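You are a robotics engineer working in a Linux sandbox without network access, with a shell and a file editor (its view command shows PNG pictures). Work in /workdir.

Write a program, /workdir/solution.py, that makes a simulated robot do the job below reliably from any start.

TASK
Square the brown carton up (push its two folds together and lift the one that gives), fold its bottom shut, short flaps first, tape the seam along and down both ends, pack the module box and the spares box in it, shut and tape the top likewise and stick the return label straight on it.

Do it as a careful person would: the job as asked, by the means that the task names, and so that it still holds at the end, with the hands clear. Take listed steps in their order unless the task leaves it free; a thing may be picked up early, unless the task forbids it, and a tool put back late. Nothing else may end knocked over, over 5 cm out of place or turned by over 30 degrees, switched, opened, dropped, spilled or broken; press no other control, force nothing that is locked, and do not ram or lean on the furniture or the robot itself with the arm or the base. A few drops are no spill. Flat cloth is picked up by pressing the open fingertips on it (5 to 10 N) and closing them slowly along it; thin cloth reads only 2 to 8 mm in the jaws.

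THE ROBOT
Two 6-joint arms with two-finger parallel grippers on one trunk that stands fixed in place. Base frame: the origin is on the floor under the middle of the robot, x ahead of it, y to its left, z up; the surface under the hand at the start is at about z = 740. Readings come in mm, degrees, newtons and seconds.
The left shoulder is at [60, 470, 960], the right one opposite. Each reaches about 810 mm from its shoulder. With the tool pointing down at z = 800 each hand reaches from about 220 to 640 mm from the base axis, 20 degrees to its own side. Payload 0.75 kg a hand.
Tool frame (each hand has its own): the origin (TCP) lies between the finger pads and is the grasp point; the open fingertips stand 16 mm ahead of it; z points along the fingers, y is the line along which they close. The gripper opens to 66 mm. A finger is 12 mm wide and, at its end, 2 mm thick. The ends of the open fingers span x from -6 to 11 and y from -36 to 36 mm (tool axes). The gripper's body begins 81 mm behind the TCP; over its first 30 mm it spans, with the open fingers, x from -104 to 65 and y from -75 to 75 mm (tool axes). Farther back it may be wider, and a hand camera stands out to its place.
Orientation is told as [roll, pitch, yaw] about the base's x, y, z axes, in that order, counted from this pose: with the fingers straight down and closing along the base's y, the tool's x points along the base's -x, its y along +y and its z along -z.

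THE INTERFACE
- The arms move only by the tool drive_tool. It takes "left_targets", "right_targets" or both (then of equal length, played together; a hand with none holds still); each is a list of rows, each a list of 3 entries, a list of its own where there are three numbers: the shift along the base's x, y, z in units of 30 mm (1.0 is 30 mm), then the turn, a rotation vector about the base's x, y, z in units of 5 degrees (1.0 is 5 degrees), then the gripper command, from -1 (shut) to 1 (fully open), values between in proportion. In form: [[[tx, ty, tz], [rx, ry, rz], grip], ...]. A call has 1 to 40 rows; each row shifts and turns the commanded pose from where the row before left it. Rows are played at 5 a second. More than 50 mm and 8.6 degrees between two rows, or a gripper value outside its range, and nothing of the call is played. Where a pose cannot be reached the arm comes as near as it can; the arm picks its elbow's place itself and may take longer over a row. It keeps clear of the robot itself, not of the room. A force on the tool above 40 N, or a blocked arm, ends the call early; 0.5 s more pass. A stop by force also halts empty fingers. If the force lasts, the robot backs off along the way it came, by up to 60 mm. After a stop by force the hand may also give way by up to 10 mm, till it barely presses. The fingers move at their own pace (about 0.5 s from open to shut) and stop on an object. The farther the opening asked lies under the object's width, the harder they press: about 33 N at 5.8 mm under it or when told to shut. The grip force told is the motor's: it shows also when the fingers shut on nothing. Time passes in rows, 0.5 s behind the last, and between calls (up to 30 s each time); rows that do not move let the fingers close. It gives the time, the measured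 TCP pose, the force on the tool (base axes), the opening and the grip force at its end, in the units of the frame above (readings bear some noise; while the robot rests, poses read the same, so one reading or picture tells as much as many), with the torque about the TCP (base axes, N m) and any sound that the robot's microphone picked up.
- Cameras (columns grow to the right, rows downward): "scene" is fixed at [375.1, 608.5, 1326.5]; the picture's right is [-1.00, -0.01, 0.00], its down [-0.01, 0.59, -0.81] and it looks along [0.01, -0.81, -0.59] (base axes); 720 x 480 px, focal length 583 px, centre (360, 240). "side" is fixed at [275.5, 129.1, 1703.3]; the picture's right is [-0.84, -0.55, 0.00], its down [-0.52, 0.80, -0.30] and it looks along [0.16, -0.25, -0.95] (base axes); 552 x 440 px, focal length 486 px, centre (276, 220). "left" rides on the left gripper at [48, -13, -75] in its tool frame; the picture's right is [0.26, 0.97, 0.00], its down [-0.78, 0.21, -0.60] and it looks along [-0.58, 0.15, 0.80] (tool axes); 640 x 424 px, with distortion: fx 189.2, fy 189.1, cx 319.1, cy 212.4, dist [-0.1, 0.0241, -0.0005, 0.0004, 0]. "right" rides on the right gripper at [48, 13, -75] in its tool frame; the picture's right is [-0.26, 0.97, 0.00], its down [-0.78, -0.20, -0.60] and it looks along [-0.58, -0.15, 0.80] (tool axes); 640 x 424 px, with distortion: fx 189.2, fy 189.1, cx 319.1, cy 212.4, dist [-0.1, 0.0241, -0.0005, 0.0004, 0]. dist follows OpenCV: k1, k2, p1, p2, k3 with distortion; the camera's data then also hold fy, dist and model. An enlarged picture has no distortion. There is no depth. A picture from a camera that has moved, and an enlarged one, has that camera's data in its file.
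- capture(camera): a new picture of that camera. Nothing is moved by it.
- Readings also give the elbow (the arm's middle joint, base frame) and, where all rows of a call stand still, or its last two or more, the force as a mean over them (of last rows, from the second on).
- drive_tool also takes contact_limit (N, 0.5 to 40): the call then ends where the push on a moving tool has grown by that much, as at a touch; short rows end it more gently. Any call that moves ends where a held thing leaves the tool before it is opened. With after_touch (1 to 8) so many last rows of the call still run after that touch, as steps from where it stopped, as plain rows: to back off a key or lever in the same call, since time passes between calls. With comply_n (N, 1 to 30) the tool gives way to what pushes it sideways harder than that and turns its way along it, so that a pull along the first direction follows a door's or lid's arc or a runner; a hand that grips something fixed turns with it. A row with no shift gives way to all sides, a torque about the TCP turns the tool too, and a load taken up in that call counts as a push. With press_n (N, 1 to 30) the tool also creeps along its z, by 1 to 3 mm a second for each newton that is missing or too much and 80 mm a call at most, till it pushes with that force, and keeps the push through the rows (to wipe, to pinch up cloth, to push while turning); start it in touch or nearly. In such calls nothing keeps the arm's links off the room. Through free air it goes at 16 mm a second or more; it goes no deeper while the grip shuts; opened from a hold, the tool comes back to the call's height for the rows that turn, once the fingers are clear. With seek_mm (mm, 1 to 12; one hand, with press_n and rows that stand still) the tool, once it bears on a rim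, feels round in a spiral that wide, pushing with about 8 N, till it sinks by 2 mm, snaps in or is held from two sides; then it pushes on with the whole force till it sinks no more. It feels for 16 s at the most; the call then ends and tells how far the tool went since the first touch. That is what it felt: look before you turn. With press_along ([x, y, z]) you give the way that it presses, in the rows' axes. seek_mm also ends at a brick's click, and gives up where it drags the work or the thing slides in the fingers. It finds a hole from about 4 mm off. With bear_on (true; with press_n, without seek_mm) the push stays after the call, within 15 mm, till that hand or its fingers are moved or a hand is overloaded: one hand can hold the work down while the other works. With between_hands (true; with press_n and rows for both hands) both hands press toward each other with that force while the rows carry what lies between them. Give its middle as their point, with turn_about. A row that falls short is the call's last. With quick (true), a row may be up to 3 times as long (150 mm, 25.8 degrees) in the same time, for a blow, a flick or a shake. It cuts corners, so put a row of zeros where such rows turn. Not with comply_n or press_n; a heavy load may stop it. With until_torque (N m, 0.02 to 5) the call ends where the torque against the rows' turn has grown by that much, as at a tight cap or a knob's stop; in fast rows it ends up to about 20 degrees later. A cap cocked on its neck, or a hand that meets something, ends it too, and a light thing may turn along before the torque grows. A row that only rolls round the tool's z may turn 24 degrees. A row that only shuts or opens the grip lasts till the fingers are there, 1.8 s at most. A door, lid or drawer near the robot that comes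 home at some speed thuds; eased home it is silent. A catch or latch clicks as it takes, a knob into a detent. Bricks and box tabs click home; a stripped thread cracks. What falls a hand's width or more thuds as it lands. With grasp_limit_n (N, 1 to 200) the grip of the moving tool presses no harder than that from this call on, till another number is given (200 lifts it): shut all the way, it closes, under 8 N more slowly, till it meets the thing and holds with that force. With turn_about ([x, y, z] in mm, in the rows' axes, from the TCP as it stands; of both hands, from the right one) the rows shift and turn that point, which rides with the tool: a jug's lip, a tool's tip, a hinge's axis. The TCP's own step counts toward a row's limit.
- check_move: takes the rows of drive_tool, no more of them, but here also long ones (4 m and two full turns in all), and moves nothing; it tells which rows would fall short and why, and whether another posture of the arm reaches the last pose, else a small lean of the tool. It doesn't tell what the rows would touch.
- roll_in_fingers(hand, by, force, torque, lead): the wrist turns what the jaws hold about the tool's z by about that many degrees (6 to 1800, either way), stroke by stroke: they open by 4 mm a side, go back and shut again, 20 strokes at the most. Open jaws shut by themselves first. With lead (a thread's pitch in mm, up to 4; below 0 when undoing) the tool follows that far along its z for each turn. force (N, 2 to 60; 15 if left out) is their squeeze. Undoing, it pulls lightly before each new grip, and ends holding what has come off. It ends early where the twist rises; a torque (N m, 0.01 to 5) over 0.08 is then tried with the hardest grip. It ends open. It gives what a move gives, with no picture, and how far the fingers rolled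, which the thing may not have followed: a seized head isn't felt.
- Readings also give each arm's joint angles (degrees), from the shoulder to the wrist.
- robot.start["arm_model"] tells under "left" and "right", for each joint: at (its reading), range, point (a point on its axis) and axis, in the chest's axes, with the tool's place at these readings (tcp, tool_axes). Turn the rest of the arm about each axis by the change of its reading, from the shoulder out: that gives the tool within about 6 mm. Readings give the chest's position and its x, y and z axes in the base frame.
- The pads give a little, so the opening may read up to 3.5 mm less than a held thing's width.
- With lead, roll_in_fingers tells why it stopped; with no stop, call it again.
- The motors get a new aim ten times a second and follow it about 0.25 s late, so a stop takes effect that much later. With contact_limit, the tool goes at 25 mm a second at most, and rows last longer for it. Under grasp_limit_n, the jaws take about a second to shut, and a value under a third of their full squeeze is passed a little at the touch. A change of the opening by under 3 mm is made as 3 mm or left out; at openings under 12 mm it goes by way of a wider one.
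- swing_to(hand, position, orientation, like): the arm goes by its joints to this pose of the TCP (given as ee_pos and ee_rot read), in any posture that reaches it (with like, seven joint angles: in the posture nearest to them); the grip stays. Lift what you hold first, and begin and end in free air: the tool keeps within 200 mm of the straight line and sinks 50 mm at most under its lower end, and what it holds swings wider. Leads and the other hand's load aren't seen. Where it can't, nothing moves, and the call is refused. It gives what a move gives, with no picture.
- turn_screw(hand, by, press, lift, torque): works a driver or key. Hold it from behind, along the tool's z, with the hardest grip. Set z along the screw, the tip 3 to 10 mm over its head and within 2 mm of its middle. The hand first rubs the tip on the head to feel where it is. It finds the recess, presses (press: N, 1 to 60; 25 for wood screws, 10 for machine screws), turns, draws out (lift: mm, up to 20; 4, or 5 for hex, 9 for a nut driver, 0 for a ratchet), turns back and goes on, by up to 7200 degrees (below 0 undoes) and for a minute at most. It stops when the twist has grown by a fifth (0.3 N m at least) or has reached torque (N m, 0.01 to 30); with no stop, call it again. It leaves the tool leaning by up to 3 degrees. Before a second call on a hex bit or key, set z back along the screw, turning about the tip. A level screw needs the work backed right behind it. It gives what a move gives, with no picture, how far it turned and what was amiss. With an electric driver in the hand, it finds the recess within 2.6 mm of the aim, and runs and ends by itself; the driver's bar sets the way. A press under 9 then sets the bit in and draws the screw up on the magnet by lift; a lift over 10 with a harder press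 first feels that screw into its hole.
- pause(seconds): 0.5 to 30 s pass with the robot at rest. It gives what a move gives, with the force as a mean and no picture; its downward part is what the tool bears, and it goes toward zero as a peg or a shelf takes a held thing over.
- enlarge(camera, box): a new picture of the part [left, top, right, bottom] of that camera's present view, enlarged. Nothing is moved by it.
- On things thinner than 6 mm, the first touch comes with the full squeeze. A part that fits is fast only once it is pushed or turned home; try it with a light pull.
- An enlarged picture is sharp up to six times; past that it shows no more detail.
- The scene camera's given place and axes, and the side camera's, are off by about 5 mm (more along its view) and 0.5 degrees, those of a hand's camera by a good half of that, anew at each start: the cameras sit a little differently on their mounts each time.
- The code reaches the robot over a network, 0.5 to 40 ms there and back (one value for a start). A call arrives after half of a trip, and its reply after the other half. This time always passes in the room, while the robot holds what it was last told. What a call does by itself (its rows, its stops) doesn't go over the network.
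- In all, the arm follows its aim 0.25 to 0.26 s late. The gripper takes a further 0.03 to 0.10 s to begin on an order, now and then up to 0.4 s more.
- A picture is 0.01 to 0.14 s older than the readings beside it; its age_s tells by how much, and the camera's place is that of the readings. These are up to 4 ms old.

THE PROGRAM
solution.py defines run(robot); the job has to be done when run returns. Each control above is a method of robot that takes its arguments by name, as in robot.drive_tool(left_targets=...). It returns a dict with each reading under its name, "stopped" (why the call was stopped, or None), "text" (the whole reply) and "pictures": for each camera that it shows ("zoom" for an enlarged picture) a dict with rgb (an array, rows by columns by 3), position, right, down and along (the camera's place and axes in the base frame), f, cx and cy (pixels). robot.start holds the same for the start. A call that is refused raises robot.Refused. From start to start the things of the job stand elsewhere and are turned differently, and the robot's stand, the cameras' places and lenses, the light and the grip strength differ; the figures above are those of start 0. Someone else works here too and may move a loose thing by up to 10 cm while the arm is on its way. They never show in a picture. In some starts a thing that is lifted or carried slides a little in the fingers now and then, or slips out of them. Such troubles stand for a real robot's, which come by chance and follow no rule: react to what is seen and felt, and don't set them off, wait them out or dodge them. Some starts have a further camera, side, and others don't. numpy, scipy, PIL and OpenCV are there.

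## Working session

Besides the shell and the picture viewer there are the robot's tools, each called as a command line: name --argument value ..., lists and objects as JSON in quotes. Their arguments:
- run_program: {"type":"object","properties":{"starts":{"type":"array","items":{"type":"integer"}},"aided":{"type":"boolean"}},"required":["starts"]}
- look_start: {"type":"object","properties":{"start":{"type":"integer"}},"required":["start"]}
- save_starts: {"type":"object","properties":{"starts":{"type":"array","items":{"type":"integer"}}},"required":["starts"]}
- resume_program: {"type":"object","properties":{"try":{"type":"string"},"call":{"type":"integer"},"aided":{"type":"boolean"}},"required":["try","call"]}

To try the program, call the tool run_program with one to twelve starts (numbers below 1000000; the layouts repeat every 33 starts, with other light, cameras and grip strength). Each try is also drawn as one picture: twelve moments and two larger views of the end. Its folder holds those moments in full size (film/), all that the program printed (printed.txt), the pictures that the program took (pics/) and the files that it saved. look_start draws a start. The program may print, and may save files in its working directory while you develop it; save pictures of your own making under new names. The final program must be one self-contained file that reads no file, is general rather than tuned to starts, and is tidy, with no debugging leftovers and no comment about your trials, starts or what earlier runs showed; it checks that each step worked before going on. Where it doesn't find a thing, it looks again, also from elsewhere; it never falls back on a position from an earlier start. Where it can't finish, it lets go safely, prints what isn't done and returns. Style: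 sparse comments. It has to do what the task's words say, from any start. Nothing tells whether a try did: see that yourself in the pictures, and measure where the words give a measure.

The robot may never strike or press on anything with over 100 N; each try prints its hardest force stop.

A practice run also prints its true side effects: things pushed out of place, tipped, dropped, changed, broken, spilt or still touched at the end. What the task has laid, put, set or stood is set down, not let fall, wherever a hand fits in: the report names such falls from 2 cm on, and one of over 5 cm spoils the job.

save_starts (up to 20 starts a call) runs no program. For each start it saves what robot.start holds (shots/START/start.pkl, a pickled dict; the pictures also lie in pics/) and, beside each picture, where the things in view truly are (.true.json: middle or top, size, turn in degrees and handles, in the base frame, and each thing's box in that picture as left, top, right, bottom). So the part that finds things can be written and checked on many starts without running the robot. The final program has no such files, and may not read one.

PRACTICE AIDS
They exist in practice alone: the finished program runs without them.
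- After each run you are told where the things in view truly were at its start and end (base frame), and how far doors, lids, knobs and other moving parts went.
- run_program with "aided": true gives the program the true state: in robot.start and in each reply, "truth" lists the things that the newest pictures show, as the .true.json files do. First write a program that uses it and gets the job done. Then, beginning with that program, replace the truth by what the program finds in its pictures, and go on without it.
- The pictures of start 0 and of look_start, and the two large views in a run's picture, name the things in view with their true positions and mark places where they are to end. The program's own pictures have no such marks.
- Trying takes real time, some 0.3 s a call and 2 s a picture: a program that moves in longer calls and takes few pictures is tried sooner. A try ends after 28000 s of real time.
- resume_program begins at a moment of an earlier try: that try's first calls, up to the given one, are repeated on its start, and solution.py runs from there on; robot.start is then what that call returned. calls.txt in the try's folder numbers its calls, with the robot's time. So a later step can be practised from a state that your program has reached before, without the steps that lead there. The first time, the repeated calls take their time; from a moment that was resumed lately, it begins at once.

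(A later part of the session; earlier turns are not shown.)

```bash
cd /workdir/src; cat ways.py know.py
```

```text
# ---------------------------------------------------------------- the ways of the hands

def bearing(h, p): return np.degrees(np.arctan2(*(A(p)[:2] - SHOULDER[h][:2])[::-1]))
def spare(ways): return min(ease(h, way)[0] for h, way in ways.items())


def easiest(h, ways, enough=12, room=None, avoid=None):
    """The first way with enough to spare in the joints, and to the room and the points to avoid; or else the best."""
    best = -999, None
    for way in ways:
        score = ease(h, way)[0]
        if room and score > best[0]:
            score = min(score, room(hand_cloud(way)).min() - 5)
        if avoid is not None and score > max(best[0], 0):
            score = min(score, gap(avoid, swept(h, way)) / 4)
        best = max(best, (score, way), key=lambda pair: pair[0])
        if best[0] > enough:
            break
    return best[1]


def dragging(C0, C1, room):
    """Two fingertips press on the flat carton and slide it from C0 to C1."""
    path, ways = [blend(C0, C1, s) for s in np.linspace(0, 1, 7)], {}
    for h, points in (('left', ([-45, -20, 12], [-82, -95, 11])), ('right', ([175, 0, 13], [175, 70, 12]))):
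        tools = [tool(p, bearing(h, at(path[3], p)) - yaw_of(path[3]) + aside, tilt)
                 for p in points for aside in (0, 25, -25) for tilt in (15, 30, 42)]
        ways[h] = easiest(h, ([up(C0 @ T, 70)] + [C @ T for C in path] + [up(C1 @ T, 60)] for T in tools), 12, room)
    return ways


def at_left_fold(C, x, z, tilt=30): return C @ tool([x, 0, z], 0, tilt, 90)
def at_right_fold(C, x, z, tilt=35): return C @ tool([x, 0, z], 180, tilt, -90)
def right_fold(a): return A([100 + 140 * cd(a), 0, 3.5 + 140 * sd(a)])


def lifting(C, a, above=0):
    """The fingertips in the groove of the right fold, with the walls at the angle a."""
    x, _, z = right_fold(a) + 2 * A([cd(a / 2), 0, sd(a / 2)])
    return at_right_fold(C, x, z + above, np.interp(a, [0, 40, 80, 120], [35, 50, 50, 35]))


def squaring(C):
    left = (-120, 90), (-110, 0), (-100, 0, 46), (-115, 8, 46), (-125, 40, 40), (-210, 190, 30)
    return {'left': [at_left_fold(C, *p) for p in left],
            'right': [at_right_fold(C, 260, 90), at_right_fold(C, 250, 0)] + [lifting(C, a) for a in (0, 40, 80, 120, 135)]}


def standing(tube, station):
    """The right hand pinches the upper wall of the lying tube and stands the tube on end; also the tube's poses."""
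    M, E, a = tube.middle(), up(place(station), 120), tube.x[3]
    tipped = M @ tf([0, -73, -120], rx(-8)) @ tf([0, 73, 120])
    path = [up(blend(tipped, E, s), np.interp(s, [0, 0.3, 0.7, 1], [20, 55, 45, 15])) for s in np.linspace(0, 1, 11)] + [E]

    def pinch(depth, askew=0):
        return tf([70 * cd(a), 70 * sd(a) + 1.75, 120], rx(-askew)) @ tf([0, askew, 16 - depth], DOWN)

    way = [up(M @ pinch(-20, 18), 60), M @ pinch(-12, 18), M @ pinch(50, 18)] + [T @ pinch(88) for T in [tipped, *path, up(E, 105)]]
    return easiest('right', ([T @ tf(R=rz(roll)) for T in way] for roll in (0, 180))), path


def lookouts(h, p):
    """Poses from which that hand's camera sees p, from its own side."""
    return ([eye(p, far, bearing(h, p) + SIGN[h] * aside, tilt)]
            for far in (330, 400, 470) for tilt in (40, 50, 30, 60) for aside in (0, 15, -15, 30, -30))


DIAGONAL = unit([89.4, -59.4, 0])


def fork(M, h, tilt, out=0.0):
    """Open fingers astride one of the two upright edges on the carton's DIAGONAL."""
    head = 45 + 90 * SIGN[h]
    return M @ tool(SIGN[h] * A([103.5, -73.5, 0]) + (33 - out - 6 * abs(cd(tilt))) * rz(head)[:, 0], head, tilt, 180)


def flipping(x0, x1, sense):
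    """Both hands turn the carton over about its diagonal, from the place x0 to x1; also the carton's poses."""
    swerve = wrap(x1[2] - x0[2] + 67.2, 180)

    def pose(s, z):
        x = A(x0[:2]) + s * (A(x1[:2]) - x0[:2])
        return tf([*x, BENCH + z], rz(x0[2] + s * swerve) @ rv(sense * 180 * s * DIAGONAL)), 90 - 35 * cd(180 * s)

    over = [pose(s, np.interp(s, [0, 0.15, 0.7, 1], [167, 220, 220, 160])) for s in np.linspace(0, 1, 19)]
    path = [pose(0, 97), pose(0, 147), *over, pose(1, 90), pose(1, 70)]
    first, last = path[0][0], path[-1][0]
    return {h: [up(fork(first, h, 55, 45), 60), fork(first, h, 55, 35)] + [fork(M, h, tilt) for M, tilt in path]
            + [fork(last, h, 125, 35), up(fork(last, h, 125, 35), 100)] for h in HANDS}, [M for M, _ in path]


def on_flap(U, side, a, x, tilt=0, roll=0, r=45):
    """Fingers astride a long flap that is folded in by a."""
    return U @ tf([0, 71.75 * side, 0], rx(side * a)) @ tool([x, 0, r], 0, tilt, roll)


def sliding(tube, station):
    """The right hand takes a long flap and draws the carton to the station."""
    U, V = tube.rim(), tube.rim([*station, 90])
    path = [U] + [up(blend(U, V, s), 3) for s in np.linspace(0, 1, 7)] + [V]
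    grips = (on_flap(np.eye(4), side, tube.x[5 + side], 0, tilt, roll) for side in (-1, 1) for tilt in (0, -15, 15, -30, 30) for roll in (0, 180))
    return easiest('right', ([back(U @ G, 60)] + [T @ G for T in path] for G in grips))


def spreading(tube):
    def way(side, *grip):
        poses = [on_flap(tube.rim(), side, a, *grip) for a in np.linspace(tube.x[5 + side], -60, 7)]
        return [back(poses[0], 60), *poses]

    left = easiest('left', (way(1, x, tilt, 0, 52) for x, tilt in ((-50, 35), (-50, 45), (-40, 25))), 8)
    return {'left': left, 'right': easiest('right', (way(-1, 25, tilt, roll) for tilt in (-15, -30, -22) for roll in (0, 180)), 8)}


def over_flap(a, r):
    """How far inward and up from its crease a fingertip lies on a flap that is folded in by a."""
    return r * sd(a) - 3.5 * cd(a), r * cd(a) + 3.5 * sd(a)


def short_left(U, a):
    i, z = over_flap(a, np.interp(a, [60, 105], [55, 38]))
    return U @ tool([i - 103.75, -38, z - 4], 0, np.interp(a, [0, 90], [35, 42]), 90)


def short_right(U, a):
    i, z = over_flap(a, 55)
    return U @ tf([68.75 - i, -3, z + 12], axes(-EZ, -EX))


def on_both_short(U): return U @ tf([0, -3, -14], axes(-EZ, -EX))


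def long_right(U, a):
    i, z = over_flap(a, np.interp(a, [30, 90], [58, 42]))
    return U @ tool([10, i - 71.75 - np.interp(a, [-30, 0, 30], [18, 7, 2]), z], 150, 25, 180)


def long_left(U, a):
    """Open fingers: one folds the left long flap, and at the end the other lies on the right one."""
    i, z = over_flap(a, np.interp(a, [30, 90], [58, 38.5]))
    return U @ tool([-55, 38.75 - i, z + 2], 0, 40, 0)


def carrying(thing, P, Q, high, turn, tilt):
    """Take a box at P from above and set it down at Q."""
    G = tf(R=rz(turn)) @ tool([-15 + 1.3 * tilt, 0, thing.size[2] - 16], 0, tilt)
    return [up(P @ G, 75), P @ G, up(P @ G, BENCH + high - P[2, 3]), up(Q @ G, BENCH + high - Q[2, 3]), Q @ G]


GUN_GRIP = tf([-44, -17, 26], ry(-43) @ rz(180) @ DOWN)
TAPE_PASS = (150, 0, 25), (116, -45, 35), (116, 14, 30), (0, 14, 0), (-112, 14, -45), (-116, -60, -58), (-140, -60, -30), (-140, 50, -25)


def reaching_gun(G):
    grips = [G @ tf(GUN_GRIP[:3, 3], rz(askew) @ GUN_GRIP[:3, :3]) for askew in (0, 3, -3, 6, -6)]
    return easiest('right', ([up(T, 55) @ tf(R=ry(pitch)), up(T, 28), T] for pitch in (8, 0) for T in grips), 5)


def rolling(U, x, z, lean):
    """The gun's pose with its roller at x, z in the plane of the seam."""
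    R = rz(180) @ ry(-lean) @ np.column_stack([-EZ, -EX, EY])
    return U @ tf([x, 0, z], R) @ tf(-ROLLER - [0, 0, 29])


def on_label(P, y, z, hold, tilt=68): return P @ tool([0, y, z], 90 + hold[0], tilt, hold[1])
def label_place(U): return U @ tf([0, -33, 1.75], rz(-90))
def laying(Q, a, hold): return on_label(Q, 50 - 85 * cd(a), 85 * sd(a) + 1, hold, 62 + a / 5)


def peeling(P, hold):
    return [on_label(P, y, z, hold) for y, z in ((-100, 60), (-70, 8), (-35, 0), (-36, 12), (-45, 50), (-100, 110))]


def label_hold(P):
    """How the left hand best takes the label at P: how far askew, and which finger on top."""
    holds = [(askew, roll) for askew in (0, -10, -20, 10) for roll in (90, -90)]
    return max(holds, key=lambda hold: min(ease('left', peeling(P, hold))[0], 6))

# ---------------------------------------------------------------- keeping track of things

SURVEY = [(((400, 220), 400, -10, 10, 0), ((380, -200), 400, 20, 10, 0)),
          (((400, 120), 400, -40, 25, 80), ((400, -170), 400, 80, 30, 50)),
          (((420, 100), 400, -10, 30, -70), ((400, -170), 380, 100, 35, -70)),
          (((400, -80), 400, -90, 30, -90), ((460, -480), 360, 0, 8, 0)),
          (((400, -120), 400, -80, 35, 0), ((450, -450), 380, -10, 25, 90)),
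          (((400, -80), 380, -100, 40, 110), ((400, -300), 400, 100, 30, 150)),
          (((350, 20), 330, -50, 5, 90), ((400, -350), 380, 60, 35, 0))]


class Watcher(Arms):
    def __init__(self, robot):
        super().__init__(robot)
        self.carton, self.gun, self.feeder = flat_carton(), tape_gun(), label_feeder()
        self.boxes = [box('module box', 'pink', (160, 52, 30)), box('spares box', 'green', (95, 50, 32))]
        self.away = []

    def things(self, *without):
        return [t for t in (self.carton, *self.boxes, self.gun, self.feeder) if t not in [*without, *self.away]]

    def room(self, *without): return Room(self.unknown, self.things(*without))
    def looks(self): return [self.look(camera) for camera in (*HANDS, 'scene')]

    def tour(self, floor=None, higher=0):
        views = []
        for i, pair in enumerate(SURVEY):
            self.enter(floor, **{h: [eye([*p, BENCH + higher], *r)] for h, (p, *r) in zip(HANDS, pair)})
            views += self.looks() if i in (1, 3) else [self.look(h) for h in HANDS]
        return views

    def survey(self):
        """Find all things, and from them what is amiss in the arms and cameras."""
        cameras, things = [self.left.camera, self.right.camera, self.scene], self.things()
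        for higher in (0, 50):
            views = self.tour(920, higher)
            for camera in cameras:
                camera.balance([v.rgb for v in views if v.camera is camera])
            align(views, things[:4])
            for thing in things:
                thing.x, thing.match = spot(views, thing)
            if min(t.match for t in things) > 0.35:
                fit(views, things, cameras)
                if min(t.match for t in things) > 0.5:
                    break
        else:
            raise Trouble(f'the {min(things, key=lambda t: t.match).name} is not to be seen')
        for arm in self.arm.values():
            arm.calibrate()
        self.front, self.unknown = heights(views, things)
        self.station = A([np.clip(self.front + 170, 380, 430), -178, -46])

    def locate(self, thing, views, within=130):
        """Fit the thing to these views, from its last place and else from where it is spotted; tells if it was seen."""
        old, results = thing.x, []
        for afresh in (False, True):
            if afresh:
                x, share = spot(views, thing, old, within)
                if share < 0.35:
                    break
                thing.x = np.r_[x[:2], old[2] + wrap(x[2] - old[2], thing.period), old[3:]]
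            fit(views, [thing], others=self.things(thing))
            results.append((thing.support * thing.match, thing.match, thing.x))
            if thing.match > 0.8:
                break
        _, thing.match, x = max(results, key=lambda r: r[0])
        thing.x = x if thing.match > 0.5 else old
        return thing.match > 0.5

    def lookout(self, h, thing, avoid=None):
        return easiest(h, lookouts(h, thing.faces(thing.x).mean((0, 1))), 12, self.room(), avoid)

    def stand_by(self, h, thing, way=()):
        """Bring that hand where it sees the thing and leaves the other one free to go its way."""
        busy = self.arm[other(h)]
        self.enter(**{h: self.lookout(h, thing, swept(busy.side, way or [busy.goal], busy.outline))})

    def find(self, thing):
        h = HANDS[int(thing.x[1] > 0)]
        first = self.lookout(h, thing)
        self.enter(**{h: first, other(h): self.lookout(other(h), thing, swept(h, first))})
        if not self.locate(thing, self.looks()) and not self.locate(thing, self.tour(higher=70), 999):
            raise Trouble(f'the {thing.name} is not to be seen')

    def approach(self, thing, plan, idle=None):
        """Go to the start of the ways that plan() gives, and from there plan again with a new look at the thing."""
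        ways = plan()
        for _ in range(4):
            if idle:
                busy = self.arm[other(idle)]
                ways[idle] = self.lookout(idle, thing, swept(busy.side, ways[busy.side], busy.outline))
            self.enter(**ways)
            if not self.locate(thing, self.looks()):
                self.find(thing)
            ways = plan()
            if all(norm(way[0][:3, 3] - self.arm[h].goal[:3, 3]) < 25 and norm(turn_between(way[0], self.arm[h].goal)) < 14
                   for h, way in ways.items()):
                self.enter(0, **ways)
                return ways
        raise Trouble(f'the {thing.name} does not stay in one place')

    def in_hand(self, h, thing, grip, *cameras):
        """The thing's pose in the tool's frame, from the expected one."""
        views = [self.look(camera) for camera in (h, *cameras)]
        held = Held(thing, views[0].hand(), grip)
        fit(views, [held], others=self.things())
        return inv(held.hand) @ held.pose() if held.match > 0.5 else grip
```

```bash
cd /workdir/src; cat shape.py plan.py hook.py
```

```text
# ---------------------------------------------------------------- shapes

CUBE = A([[x, y, z] for x in (-1, 1) for y in (-1, 1) for z in (-1, 1)], float)[
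    [[0, 1, 3, 2], [4, 6, 7, 5], [0, 4, 5, 1], [2, 3, 7, 6], [0, 2, 6, 4], [1, 5, 7, 3]]]
TINTED = colours(*COLOURS[:7])
SURFACES = {'card': (colours('card', 'tape'), TINTED - colours('card', 'tape')),
            'pink': (colours('pink'), TINTED - colours('pink')),
            'green': (colours('green'), TINTED - colours('green')),
            'blue': (colours('blue'), TINTED - colours('blue', 'pale')),
            'tape': (colours('tape'), TINTED - colours('tape')),
            'dark': (colours('dark'), colours('bench')),
            'white': (colours('white', 'grey'), colours('dark', 'bench', 'card', 'tape')),
            'other': (colours(), colours())}
INSIDE, OUTSIDE = A(list(SURFACES.values())).transpose(1, 0, 2)


def block(centre, size): return CUBE * A(size) / 2 + centre


def drum(centre, radius, z0, z1, n=20):
    a = np.arange(n + 1) * 360 / n
    low, high = (np.column_stack([centre[0] + radius * cd(a), centre[1] + radius * sd(a), 0 * a + z]) for z in (z0, z1))
    return A([[low[i], low[i + 1], high[i + 1], high[i]] for i in range(n)] +
             [[[*centre[:2], z1], *high[i:i + 3]] for i in range(0, n, 2)])


def rims(faces, gap):
    """Points along the edges of these faces."""
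    ends = zip(faces.reshape(-1, 3), np.roll(faces, -1, 1).reshape(-1, 3))
    return np.vstack([np.linspace(a, b, int(norm(b - a) / gap) + 1, endpoint=False) for a, b in ends])


def cloud(faces, gap): return np.unique(rims(faces, gap).round(), axis=0)


def circle(centre, radius):
    a = np.arange(0, 360, 18)
    return np.column_stack([cd(a), sd(a)]) * radius + centre


def border(centre, size):
    corners = A([[-1, -1], [1, -1], [1, 1], [-1, 1], [-1, -1]]) * A(size) / 2 + centre
    return np.vstack([np.linspace(a, b, int(norm(b - a) * 16 / sum(size)) + 2, endpoint=False) for a, b in zip(corners, corners[1:])])


class Thing:
    """A thing on the bench at `x` (x, y, yaw). `parts` are its faces, `stencil` is how it looks from above."""

    def __init__(self, name, period, parts, stencil=(), level=17.0):
        self.name, self.period, self.parts, self.stencil, self.level = name, period, parts, stencil, level
        self.x, self.sigma = None, A([15.0, 15, 8])
        self.kinds = np.concatenate([[list(SURFACES).index(kind)] * len(faces) for kind, faces in parts])
        self.local = np.concatenate([faces for _, faces in parts])

    def pose(self, x=None): return place(self.x if x is None else x)
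    def faces(self, x): return at(self.pose(x), self.local)


def box(name, colour, size):
    size = A(size, float)
    thing = Thing(name, 180, [(colour, block([0, 0, size[2] / 2], size))],
                  [(colours(colour), border(0, size[:2] - 3)), (colours(colour, 'white', 'grey'), border(0, size[:2] - 30)),
                   (SURFACES[colour][1], border(0, size[:2] + 40))], size[2] * 0.7)
    thing.size = size
    return thing


ROLLER, ROLL, HANDLE = A([141.5, -51, 0]), A([35, 9, 0]), A([-89.5, -17.5, 0])


def tape_gun():
    mid = A([0, 0, 29])
    strip = block(mid, [105, 1, 48]) @ rz(-42).T + [112, -3, 0]
    plate = A([[[-45, -30, 2], [135, -58, 2], [60, 30, 2], [-45, 12, 2]]], float)
    return Thing('tape gun', 360,
                 [('blue', block(HANDLE + mid, [128, 19.5, 30])), ('tape', drum(ROLL, 53.8, 5, 53)), ('blue', drum(ROLL, 37, 52, 53.5)),
                  ('other', drum(ROLLER, 12.5, 5, 53, 8)), ('other', strip), ('other', plate)],
                 [(colours('tape'), circle(ROLL[:2], 47)), (colours('blue'), circle(ROLL[:2], 22)),
                  (colours('blue'), border(HANDLE[:2], (110, 6))), (SURFACES['blue'][1], border(HANDLE[:2] - [15, 0], (135, 60)))], 45.0)


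def label_feeder():
    return Thing('label feeder', 360, [('dark', block([0, 37, 37], [118, 108, 74])), ('white', block([0, 0, 75], [64.5, 101, 0.4]))],
                 [(colours('white', 'grey'), border(0, (52, 88))), (colours('dark'), border([0, 44], (96, 76))[10:]),
                  (TINTED, border([0, 20], (165, 185)))], 75.0)


def flat_carton():
    return Thing('carton', 180, [('card', block([69.5, 0, 6], [335, 238, 8]))],
                 [(colours('card'), border([70, 0], (315, 218))), (SURFACES['card'][1], border([70, 0], (360, 262)))], 10.0)


class Tube(Thing):
    """The opened carton. Behind its place, `x` has the angle of its walls, then how far the flaps at its
    free end are folded in: those at -y, +x, +y and -x."""

    def __init__(self, state, x, square=90.0, flaps=(0, 0, 0, 0), taped=False):
        self.name, self.state, self.period = 'carton', state, 180
        self.x = A([*x[:3], square, *flaps], float)
        self.sigma = A([15, 15, 8, 0 if state == 'upright' or taped else 6] + [0 if state == 'lying' or taped else 10] * 4, float)
        self.kinds = np.zeros(72, int)
        size = A([207, 240 if state == 'lying' else 147])
        self.stencil, self.level = [(SURFACES['card'][0], border(0, size - 20)), (SURFACES['card'][1], border(0, size + 50))], 10.0

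    def middle(self, x=None):
        x = self.x if x is None else x
        if self.state == 'lying':
            return place(x) @ tf([70 * cd(x[3]), 0, 3.5 + 70 * sd(x[3])], rx(90))
        return up(place(x), 120 if self.state == 'inverted' else 51.5)

    def rim(self, x=None): return up(self.middle(x), 48)

    def face(self, yaw):
        """Of the two equal ways to name the carton's sides, take the one nearer to that yaw."""
        if abs(wrap(self.x[2] - yaw)) > 90:
            self.x[4:] = np.roll(self.x[4:], 2)
        self.x[2] = yaw + wrap(self.x[2] - yaw, 180)

    def faces(self, x):
        corners = A([[u * 100 + v * 70 * cd(x[3]), v * 70 * sd(x[3]), 0] for u, v in ((-1, -1), (1, -1), (1, 1), (-1, 1))])
        out, M = [], self.middle(x)
        for i, (p, q) in enumerate(zip(corners, np.roll(corners, -1, 0))):
            u, length, high = unit(q - p), norm(q - p), 44.5 if i % 2 else 48
            wall = M @ tf((p + q) / 2 + 1.75 * np.cross(u, EZ), np.column_stack([u, np.cross(EZ, u), EZ]))
            out.append(at(wall, block(0, [length + 2, 3.5, 2 * high])))
            for s, a in ((1, x[4 + i]), (-1, 90 if self.state == 'upright' else 0)):
                out.append(at(wall @ tf([0, 0, s * high], rx(-s * a)), block([0, 0, s * (119 - high) / 2], [length - 4, 3.5, 119 - high])))
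        return np.concatenate(out)


class Held(Thing):
    """A thing that rides with the tool; `x` is how it has slid in the fingers."""

    def __init__(self, thing, hand, in_hand):
        super().__init__(thing.name, thing.period, thing.parts)
        self.hand, self.in_hand, self.x, self.sigma = hand, in_hand, np.zeros(6), A([5, 1, 5, 1, 6, 1.0])

    def pose(self, x=None): return nudge(self.hand, self.x if x is None else x) @ self.in_hand


BODY = cloud(np.vstack([block([0, 0, -94], [36, 146, 32]), block([47.5, 0, -87.5], [35, 60, 45]),
                        block([-61, 0, -117.5], [86, 48, 45]), block([0, 0, -170], [60, 60, 120])]), 20)


def hand_cloud(way, opening=0.0):
    fingers = [[x, s * (opening / 2 + 2 + 0.445 * min(d, 70)), 16 - d] for d in range(0, 90, 14) for s in (-1, 1) for x in (-4 - d / 7, 9 + d / 10)]
    return np.vstack([at(T, np.vstack([BODY, fingers])) for T in dense(way, 25, 12)])


OUTLINE = hand_cloud([np.eye(4)], 66)


def arm_cloud(h, Q, outline=OUTLINE):
    """Points on the whole arm at each of these joint angles."""
    out = []
    for T, P, _ in (chain(h, q) for q in Q):
        links = np.vstack([np.linspace(P[0], P[2], 7), np.linspace(P[2], P[3], 7)])
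        out += [at(T, outline), (links[:, None] + 40 * np.vstack([np.eye(3), -np.eye(3)])).reshape(-1, 3)]
    return np.vstack(out)


def swept(h, way, outline=OUTLINE):
    return arm_cloud(h, [q for q in (ik(h, T) for T in dense(way, 40, 15)) if q is not None], outline)


def gap(P, Q): return min(cKDTree(P).query(Q, distance_upper_bound=100)[0].min(), 100)

# ---------------------------------------------------------------- planning

def footprint(*clouds, below=55):
    """A map of what these clouds of points sweep, low over the bench."""
    out = np.zeros(GRID.shape[:2], np.float32)
    for P in clouds:
        P = P[P[:, 2] < BENCH + below, :2]
        if len(P):
            cv2.fillConvexPoly(out, cv2.convexHull(np.rint((P - GRID[0, 0]) / CELL).astype(np.int32)[:, ::-1].copy()), below)
    return out


def places(xs, ys, yaws): return np.stack(np.meshgrid(xs, ys, yaws), -1).reshape(-1, 3).astype(float)


def spread_out(X, P):
    """The points P of a thing's own frame, at each of the places X."""
    c, s = cd(X[:, 2:]), sd(X[:, 2:])
    return np.dstack([X[:, :1] + c * P[:, 0] - s * P[:, 1], X[:, 1:2] + s * P[:, 0] + c * P[:, 1], 0 * c + P[:, 2] + BENCH])


def low(P, below):
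    """The lowest of these points in each square centimetre."""
    P = P[np.argsort(P[:, 2])]
    P = P[P[:, 2] < below]
    return P[np.unique((P[:, :2] / 10).round(), axis=0, return_index=True)[1]]


def tube_cloud(tube, path):
    P = at(inv(tube.middle()), cloud(tube.faces(tube.x), 30))
    return np.vstack([at(M, P) for M in path])


def plan_squaring(flat, boxes, room, front, station, slack=0):
    """Where to square the carton up, and the clouds of points that this sweeps."""
    C0, slab, core = flat.pose(), cloud(flat.local, 15), cloud(block([69.5, 0, 6], [315, 218, 1]), 15)
    tubes = [Tube('lying', [0, 0, 0], a) for a in (45, 90, 135)]
    hands = [low(hand_cloud(way), 130) for way in squaring(np.eye(4)).values()]
    parts = hands + [low(np.vstack([slab] + [cloud(t.faces(t.x), 20) - BENCH * EZ for t in tubes]), 130)]
    X = np.vstack([flat.x, places(np.arange(280, 500, 15), np.arange(-230, 91, 15), np.arange(-125, -34, 7.5))])
    edge = np.minimum(spread_out(X, A([[-110, 0, 0], [255, 0, 0]]))[..., 0].min(1) - 30, X[:, 0] + 70 * cd(X[:, 2]) - 95)
    X = X[edge > front - slack]
    clear = A([room(P).min() for x in np.array_split(X, 40) for P in spread_out(x, np.vstack(parts))])
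    X, clear = X[clear >= 10 - slack], clear[clear >= 10 - slack]
    cost = norm(X[:, :2] - flat.x[:2]) + 2 * np.abs(X[:, 2] - flat.x[2])
    cost += (80 + 30 * slack) * (cost > 0) - 14 * clear.clip(0, 25)
    for thing in boxes:
        P = np.vstack(parts)
        cost += 150 * (Room(0 * GRID[..., 0], [thing])(spread_out(X, P[P[:, 2] < 55])).min(1) < 15)
    touching = room(at(C0, core)) == 0
    for x in X[np.argsort(cost)]:
        C, tube = place(x), Tube('lying', x, 80)
        stages = [blend(C0, C, s) for s in np.linspace(0, 1, 9)]
        if (room(A([at(T, core) for T in stages])) == 0)[:, ~touching].any() or spare(squaring(C)) < 8 - slack:
            continue
        way, path = standing(tube, station)
        carried = tube_cloud(tube, path)
        if min(ease('right', way)[0] - 8, room(carried).min() - 10, room(hand_cloud(way, 66)).min() - 10) < -slack:
            continue
        ways = {} if (x == flat.x).all() else dragging(C0, C, room)
        if all(ease(h, way)[0] > 3 and room(hand_cloud(way)).min() >= 5 for h, way in ways.items()):
            return x, [*map(hand_cloud, ways.values()), np.vstack([at(T, slab) for T in stages]), carried] + [at(C, P) for P in parts]


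def plan_flip(tube, room, front):
    """Where to land the carton when it is turned over, and which way round to turn it."""
    best = -999, None
    shape = at(inv(up(tube.pose(), 97)), cloud(tube.faces(tube.x), 30))
    X = places(np.arange(max(340, front + 120), 461, 20), np.arange(-170, -69, 20), tube.x[2] - 67 + A([-24, -12, 0, 12, 24]))
    for x in X[np.argsort(norm(X - tube.x[:3] - [-10, 40, -67]))]:
        for sense in (1, -1):
            ways, path = flipping(tube.x, x, sense)
            clear = min(room(np.vstack([at(M, shape) for M in path[-8:]])).min(),
                        *(room(hand_cloud(way[-5:], 66)).min() for way in ways.values()))
            if clear - 10 > best[0]:
                best = max(best, (min(spare(ways), clear - 10), (x, sense)), key=lambda pair: pair[0])
        if best[0] > 7:
            break
    if best[0] < 1:
        raise Trouble('there is no room to turn the carton over')
    return best[1]


def flip_clouds(tube, x, sense):
    ways, path = flipping(tube.x, x, sense)
    shape = at(inv(up(tube.pose(), 97)), cloud(tube.faces(tube.x), 30))
    landed = Tube('upright', x)
    return [np.vstack([at(M, shape) for M in path] + [cloud(landed.faces(landed.x), 30)])] + [hand_cloud(way, 66) for way in ways.values()]


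def plan_carry(h, thing, Q, room, P=None):
    """A way on which that hand brings the box from P to Q, and its pose there; or None."""
    P, shape = thing.pose() if P is None else P, cloud(thing.local, 20)
    for high in (75, 115, 205, 290):
        if room(A([at(tf([*T[:2, 3], BENCH + high], T[:3, :3]), shape) for T in dense([P, Q], 20)])).min() > 15:
            break
    ends = sorted((Q @ tf(R=rz(about)) for about in (0, 180)), key=lambda T: norm(turn_between(P, T)))
    for tilt in (0, 10, 20, 30):
        for end in ends:
            for turn in (0, 180):
                way = carrying(thing, P, end, high, turn, tilt)
                if ease(h, way)[0] > 4 and room(hand_cloud(way[:2], 66)).min() >= 5:
                    return way, end


def plan_parking(thing, room, keep_out, front, wanted=None):
    """A hand and a free place for the box; `wanted` is a further test of that place."""
    shape = np.vstack([cloud(thing.local, 15), cloud(block([0, 0, 20], [30, 90, 10]), 15)])
    X = places(np.arange(front + 30, 600, 15), np.arange(-120, 451, 15), np.arange(0, 180, 22.5))
    P = spread_out(X, low(shape, 50))
    clear = np.minimum(room(P).min(1), Room(keep_out, [])(P).min(1))
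    on_bench = spread_out(X, thing.local.reshape(-1, 3))[..., 0].min(1) > front - 10
    far = norm(X[:, :2] - SHOULDER['right'][:2])
    cost = (far.clip(540) if wanted else 0.3 * norm(X[:, :2] - thing.x[:2]) + 100 * (far > 575)) - 4 * clear
    order = np.argsort(cost)
    for x in X[order[((clear >= 15) & on_bench & (norm(X[:, :2] - SHOULDER['left'][:2]) < 660))[order]]][:150]:
        for h in HANDS:
            found = plan_carry(h, thing, place(x), room)
            if found and room(hand_cloud(found[0][3:], 66)).min() >= 10 and (not wanted or wanted(place(x))):
                return h, place(x)
    raise Trouble(f'there is no place for the {thing.name}')


# ======== development hooks
import pickle, time, traceback, base64, zlib, copy, io
np.set_printoptions(suppress=True, linewidth=200)
class Dev:
    n = 0; log = []; now = {}; out = None; states = {}; STATE = None; override = (); last = 99; pics = 0; tries = 3; first = 0; instead = None; watch = (); shots = []
def say(*a):
    if Dev.out is None: Dev.out = open('log.txt', 'w')
    t = ' '.join(map(str, a)).replace('. ', ' ').replace('.]', ']').replace('[ ', '[')
    while '  ' in t: t = t.replace('  ', ' ')
    print(f'[{Dev.n}]', t.replace('[ ', '['), file=Dev.out, flush=True)
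_call = Arms.call
def call(self, name, **k):
    Dev.n += 1
    r = _call(self, name, **k)
    Dev.reply = r
    if name == 'capture': Dev.shots.append((Dev.n, k['camera']))
    if name == 'capture': Dev.now.update({t['name']: t for t in r.get('truth', [])})
    if name in ('drive_tool', 'swing_to'):
        Dev.now = {}
        hs = [h for h in HANDS if h + '_targets' in k or k.get('hand') == h]
        extra = [f'{a}: {b}'[:150] for a, b in r.items() if not any(w in a for w in ('_ee_', 'contact_force', 'moment', 'gripper_width', 'grip_force', 'joint', 'elbow', 'chest', 'text', 'clock', 'truth', 'pictures', 'mean force', 'so far', 'stopped in')) and b is not None]
        if 'out of reach' in r['text']: extra.append(r['text'][r['text'].index('out of reach'):][:160].replace('\n', ' '))
        fr = [f for f in traceback.extract_stack() if f.name not in ('call', 'go', 'move', 'enter', 'hop', 'settle', 'approach', 'stand_by', 'find', 'feel')][-1]
        say(f'{fr.name[:6]}:{fr.lineno}', 'hop' if name == 'swing_to' else '', ' | '.join(f"{h[0]} {tip(self.arm[h].pose()).round()} e{self.arm[h].miss().round()} {norm(turn_between(self.arm[h].goal, self.arm[h].pose())):.0f}d F{A(r[h + '_contact_force']).round()} w{r[h + '_gripper_width']}" for h in hs), *extra)
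        if fr.name in Dev.watch and not Dev.now:
            Dev.n += 1; Dev.shots.append((Dev.n, 'scene')); t = true_carton({t['name']: t for t in _call(self, 'capture', camera='scene')['truth']})
            if t: say('   true', t[0][:3, 3].round(), f'yaw{yaw_of(t[0]):.0f} rise{np.degrees(np.arcsin(t[0][2, 0])):.0f} a{t[1]:.0f}', *(f'{k}{v[1]:.0f}' for k, v in t[2].items() if abs(v[1]) > 3))
    return r
Arms.call = call
_look = Arms.look
def look(self, h):
    v = _look(self, h); v.n = Dev.n; return v
Arms.look = look
NAMES = {'brown carton': 'fw', **{f'brown carton {n} wall': n[0] + 'w' for n in ('left', 'right', 'back')},
         **{f'brown carton {n} {e} flap': n[0] + e[0] for n in ('left', 'right', 'back', 'front') for e in ('top', 'bottom')}}
def true_carton(now):
    t = {NAMES[n]: v for n, v in now.items() if n in NAMES}
    if len(t) < 3: return None
    a = ([t[n]['now'] for n in ('lw', 'rw') if n in t] + [180 - t[n]['now'] for n in ('bw',) if n in t] + [90])[0]
    c = [A([-100, 0, 3.5]), A([100, 0, 3.5])]; c += [c[1] + 140 * A([cd(a), 0, sd(a)]), c[0] + 140 * A([cd(a), 0, sd(a)])]
    M, hinge = {}, {}
    for i, n in enumerate('frbl'):
        p, q = c[i], c[(i + 1) % 4]; u = unit(q - p); m = np.cross(u, EY); H = 44 if i % 2 else 48
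        W = tf((p + q) / 2 - 1.75 * m - (c[0] + c[2]) / 2, np.column_stack([u, EY, m])); M[n + 'w'] = W[:3, 3]
        for e, s in (('b', -1), ('t', 1)):
            hinge[n + e] = at(W, [0, s * H, 0])
            if n + e in t: M[n + e] = at(W @ tf([0, s * H, 0], rx(s * t[n + e]['now'])), [0, s * 36, 0])
    P, Q = A([M[n] for n in t]), A([t[n]['centre'] for n in t], float)
    R = Rotation.align_vectors(Q - Q.mean(0), P - P.mean(0))[0].as_matrix(); B = tf(Q.mean(0) - R @ P.mean(0), R)
    return B, a, {n: (at(B, p), t[n]['now'] if n in t else np.nan) for n, p in hinge.items()}
def true_x(thing, now):
    if thing.name == 'carton':
        r = true_carton(now)
        if r is None: return None, ''
        B, a, flaps = r; state = getattr(thing, 'state', 'flat')
        if state in ('flat', 'lying'):
            C = B @ tf([-70 * cd(a), 0, -3.5 - 70 * sd(a)]); x = A([*C[:2, 3], yaw_of(C), a, 0, 0, 0, 0])
            return x[:len(thing.x)], f'z{C[2, 3]:.0f} a{a:.0f} up{B[2, 2]:.2f}'
        x = A([*B[:2, 3], thing.x[2] + wrap(yaw_of(B) - thing.x[2], 180), a if B[2, 1] < 0 else 180 - a, 0, 0, 0, 0]); U = place(x, B[2, 3] + 46)
        for i, p in enumerate(([0, -72, 0], [102, 0, 0], [0, 72, 0], [-102, 0, 0])): x[4 + i] = min(flaps.values(), key=lambda f: norm(f[0] - at(U, p)))[1]
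        return x, f'z{B[2, 3]:.0f} up{B[2, 1]:.3f}'
    g = now.get({'tape gun': 'blue tape gun', 'label feeder': 'return label'}.get(thing.name, thing.name))
    if g is None: return None, ''
    return A([*g['centre'][:2], thing.x[2] + wrap(g['yaw'] - thing.x[2], thing.period)]), f"z{g['centre'][2]:.0f} t{g['tilt']}"
def light(views):
    out = []
    for v in views:
        w = copy.copy(v); w.rgb = w.sorted = None; w.camera = copy.deepcopy(v.camera); out.append(w)
    return out
_locate = Watcher.locate
def locate(self, thing, views, within=130):
    e = dict(n=Dev.n, thing=copy.deepcopy(thing), others=copy.deepcopy(self.things(thing)), views=light(views), now=dict(Dev.now))
    ok = _locate(self, thing, views, within); x, note = true_x(thing, Dev.now); e.update(true=x, got=thing.x.copy()); Dev.log.append(e)
    say('SEE', thing.name, getattr(thing, 'state', ''), thing.x.round(), f'm{thing.match:.2f} n{thing.support}', '' if ok else 'LOST', *(('err', (thing.x - x).round(), note) if x is not None else ()))
    if x is not None and (getattr(thing, 'state', thing.name) in Dev.override): thing.x = np.where(np.isnan(x), thing.x, x); return True
    return ok
Watcher.locate = locate
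_in_hand = Watcher.in_hand
def in_hand(self, h, thing, grip, *cameras):
    G = _in_hand(self, h, thing, grip, *cameras); D = G @ inv(grip); g = Dev.now.get({'tape gun': 'blue tape gun'}.get(thing.name, thing.name)); T = self.arm[h].pose() @ G
    note = ''
    if g and 'gun' in thing.name: note = f"err centre {((at(T, [0, 0, 29]) - g['centre']) @ T[:3, :3]).round()} handle {((at(T, [-93, -16, 29]) - g['handles'][0]) @ T[:3, :3]).round()}"
    elif g: note = f"err {(at(T, [0, 0, thing.size[2] / 2]) - g['centre']).round()} yaw {wrap(yaw_of(T) - g['yaw'], 180):.0f} tilt {g['tilt']}"
    say('HELD', thing.name, D[:3, 3].round(1), vr(D[:3, :3]).round(1), note); return G
Watcher.in_hand = in_hand
class Loader(pickle.Unpickler):
    def find_class(self, module, name): return globals()[name] if name in ('Arm', 'Camera', 'Thing', 'Tube', 'View', 'Held') else super().find_class(module, name)
class Saver(pickle.Pickler):
    def reducer_override(self, o):
        if type(o).__name__ in ('Arm', 'Camera', 'Thing', 'Tube', 'View', 'Held'):
            import types
            return types.SimpleNamespace, (), {**{k: v for k, v in o.__dict__.items() if k != 'reply'}, 'cls': type(o).__name__}
        return NotImplemented
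def freeze(o):
    f = io.BytesIO(); Saver(f).dump(o); return f.getvalue()
def thaw(data):
    import types
    memo = {}
    def fix(o):
        if isinstance(o, types.SimpleNamespace):
            if id(o) not in memo:
                n = memo[id(o)] = object.__new__(globals()[o.cls]); n.__dict__.update({k: fix(v) for k, v in o.__dict__.items() if k != 'cls'})
            return memo[id(o)]
        if isinstance(o, dict): return {k: fix(v) for k, v in o.items()}
        return type(o)(map(fix, o)) if isinstance(o, (list, tuple)) else o
    keep = pickle.loads(data); return fix(keep)
def keep(job): Dev.states[Dev.n] = freeze((Dev.n, Dev.i, {k: v for k, v in job.__dict__.items() if k not in ('robot', 'reply')}))
def marked(name):
    f = getattr(Job, name)
    def g(self, *a, **k):
        if Dev.n not in Dev.states: keep(self)
        say('MARK', name); return f(self, *a, **k)
    setattr(Job, name, g)
for _name in ('open_folds', 'shut', 'tape', 'put_gun', 'let_go'): marked(_name)
def run(robot):
    job = Job(robot)
    if Dev.STATE:
        Dev.n, Dev.first, d = thaw(zlib.decompress(base64.b64decode(Dev.STATE))); job.__dict__.update(d)
        for arm in job.arm.values(): arm.reply = robot.start
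    try:
        for i, (what, step) in list(enumerate(job.steps()))[Dev.first:Dev.last + 1]:
            Dev.i = i; keep(job); say('STEP', i, what)
            if i == Dev.first and Dev.instead: step = lambda: Dev.instead(job)
            for _ in range(Dev.tries):
                try: step(); break
                except Trouble as why:
                    where = ' '.join(f'{f.name}:{f.lineno}' for f in traceback.extract_tb(why.__traceback__)[1:])
                    print(f'[{Dev.n}] {i} {str(why)[:110]}'); say('TROUBLE', why, where); job.looks(); job.let_go()
            else: print('Not done', i); return
    except Exception: say('CRASH', traceback.format_exc()); raise
    finally: open('log.pkl', 'wb').write(freeze((Dev.log, Dev.states, Dev.shots)))
```

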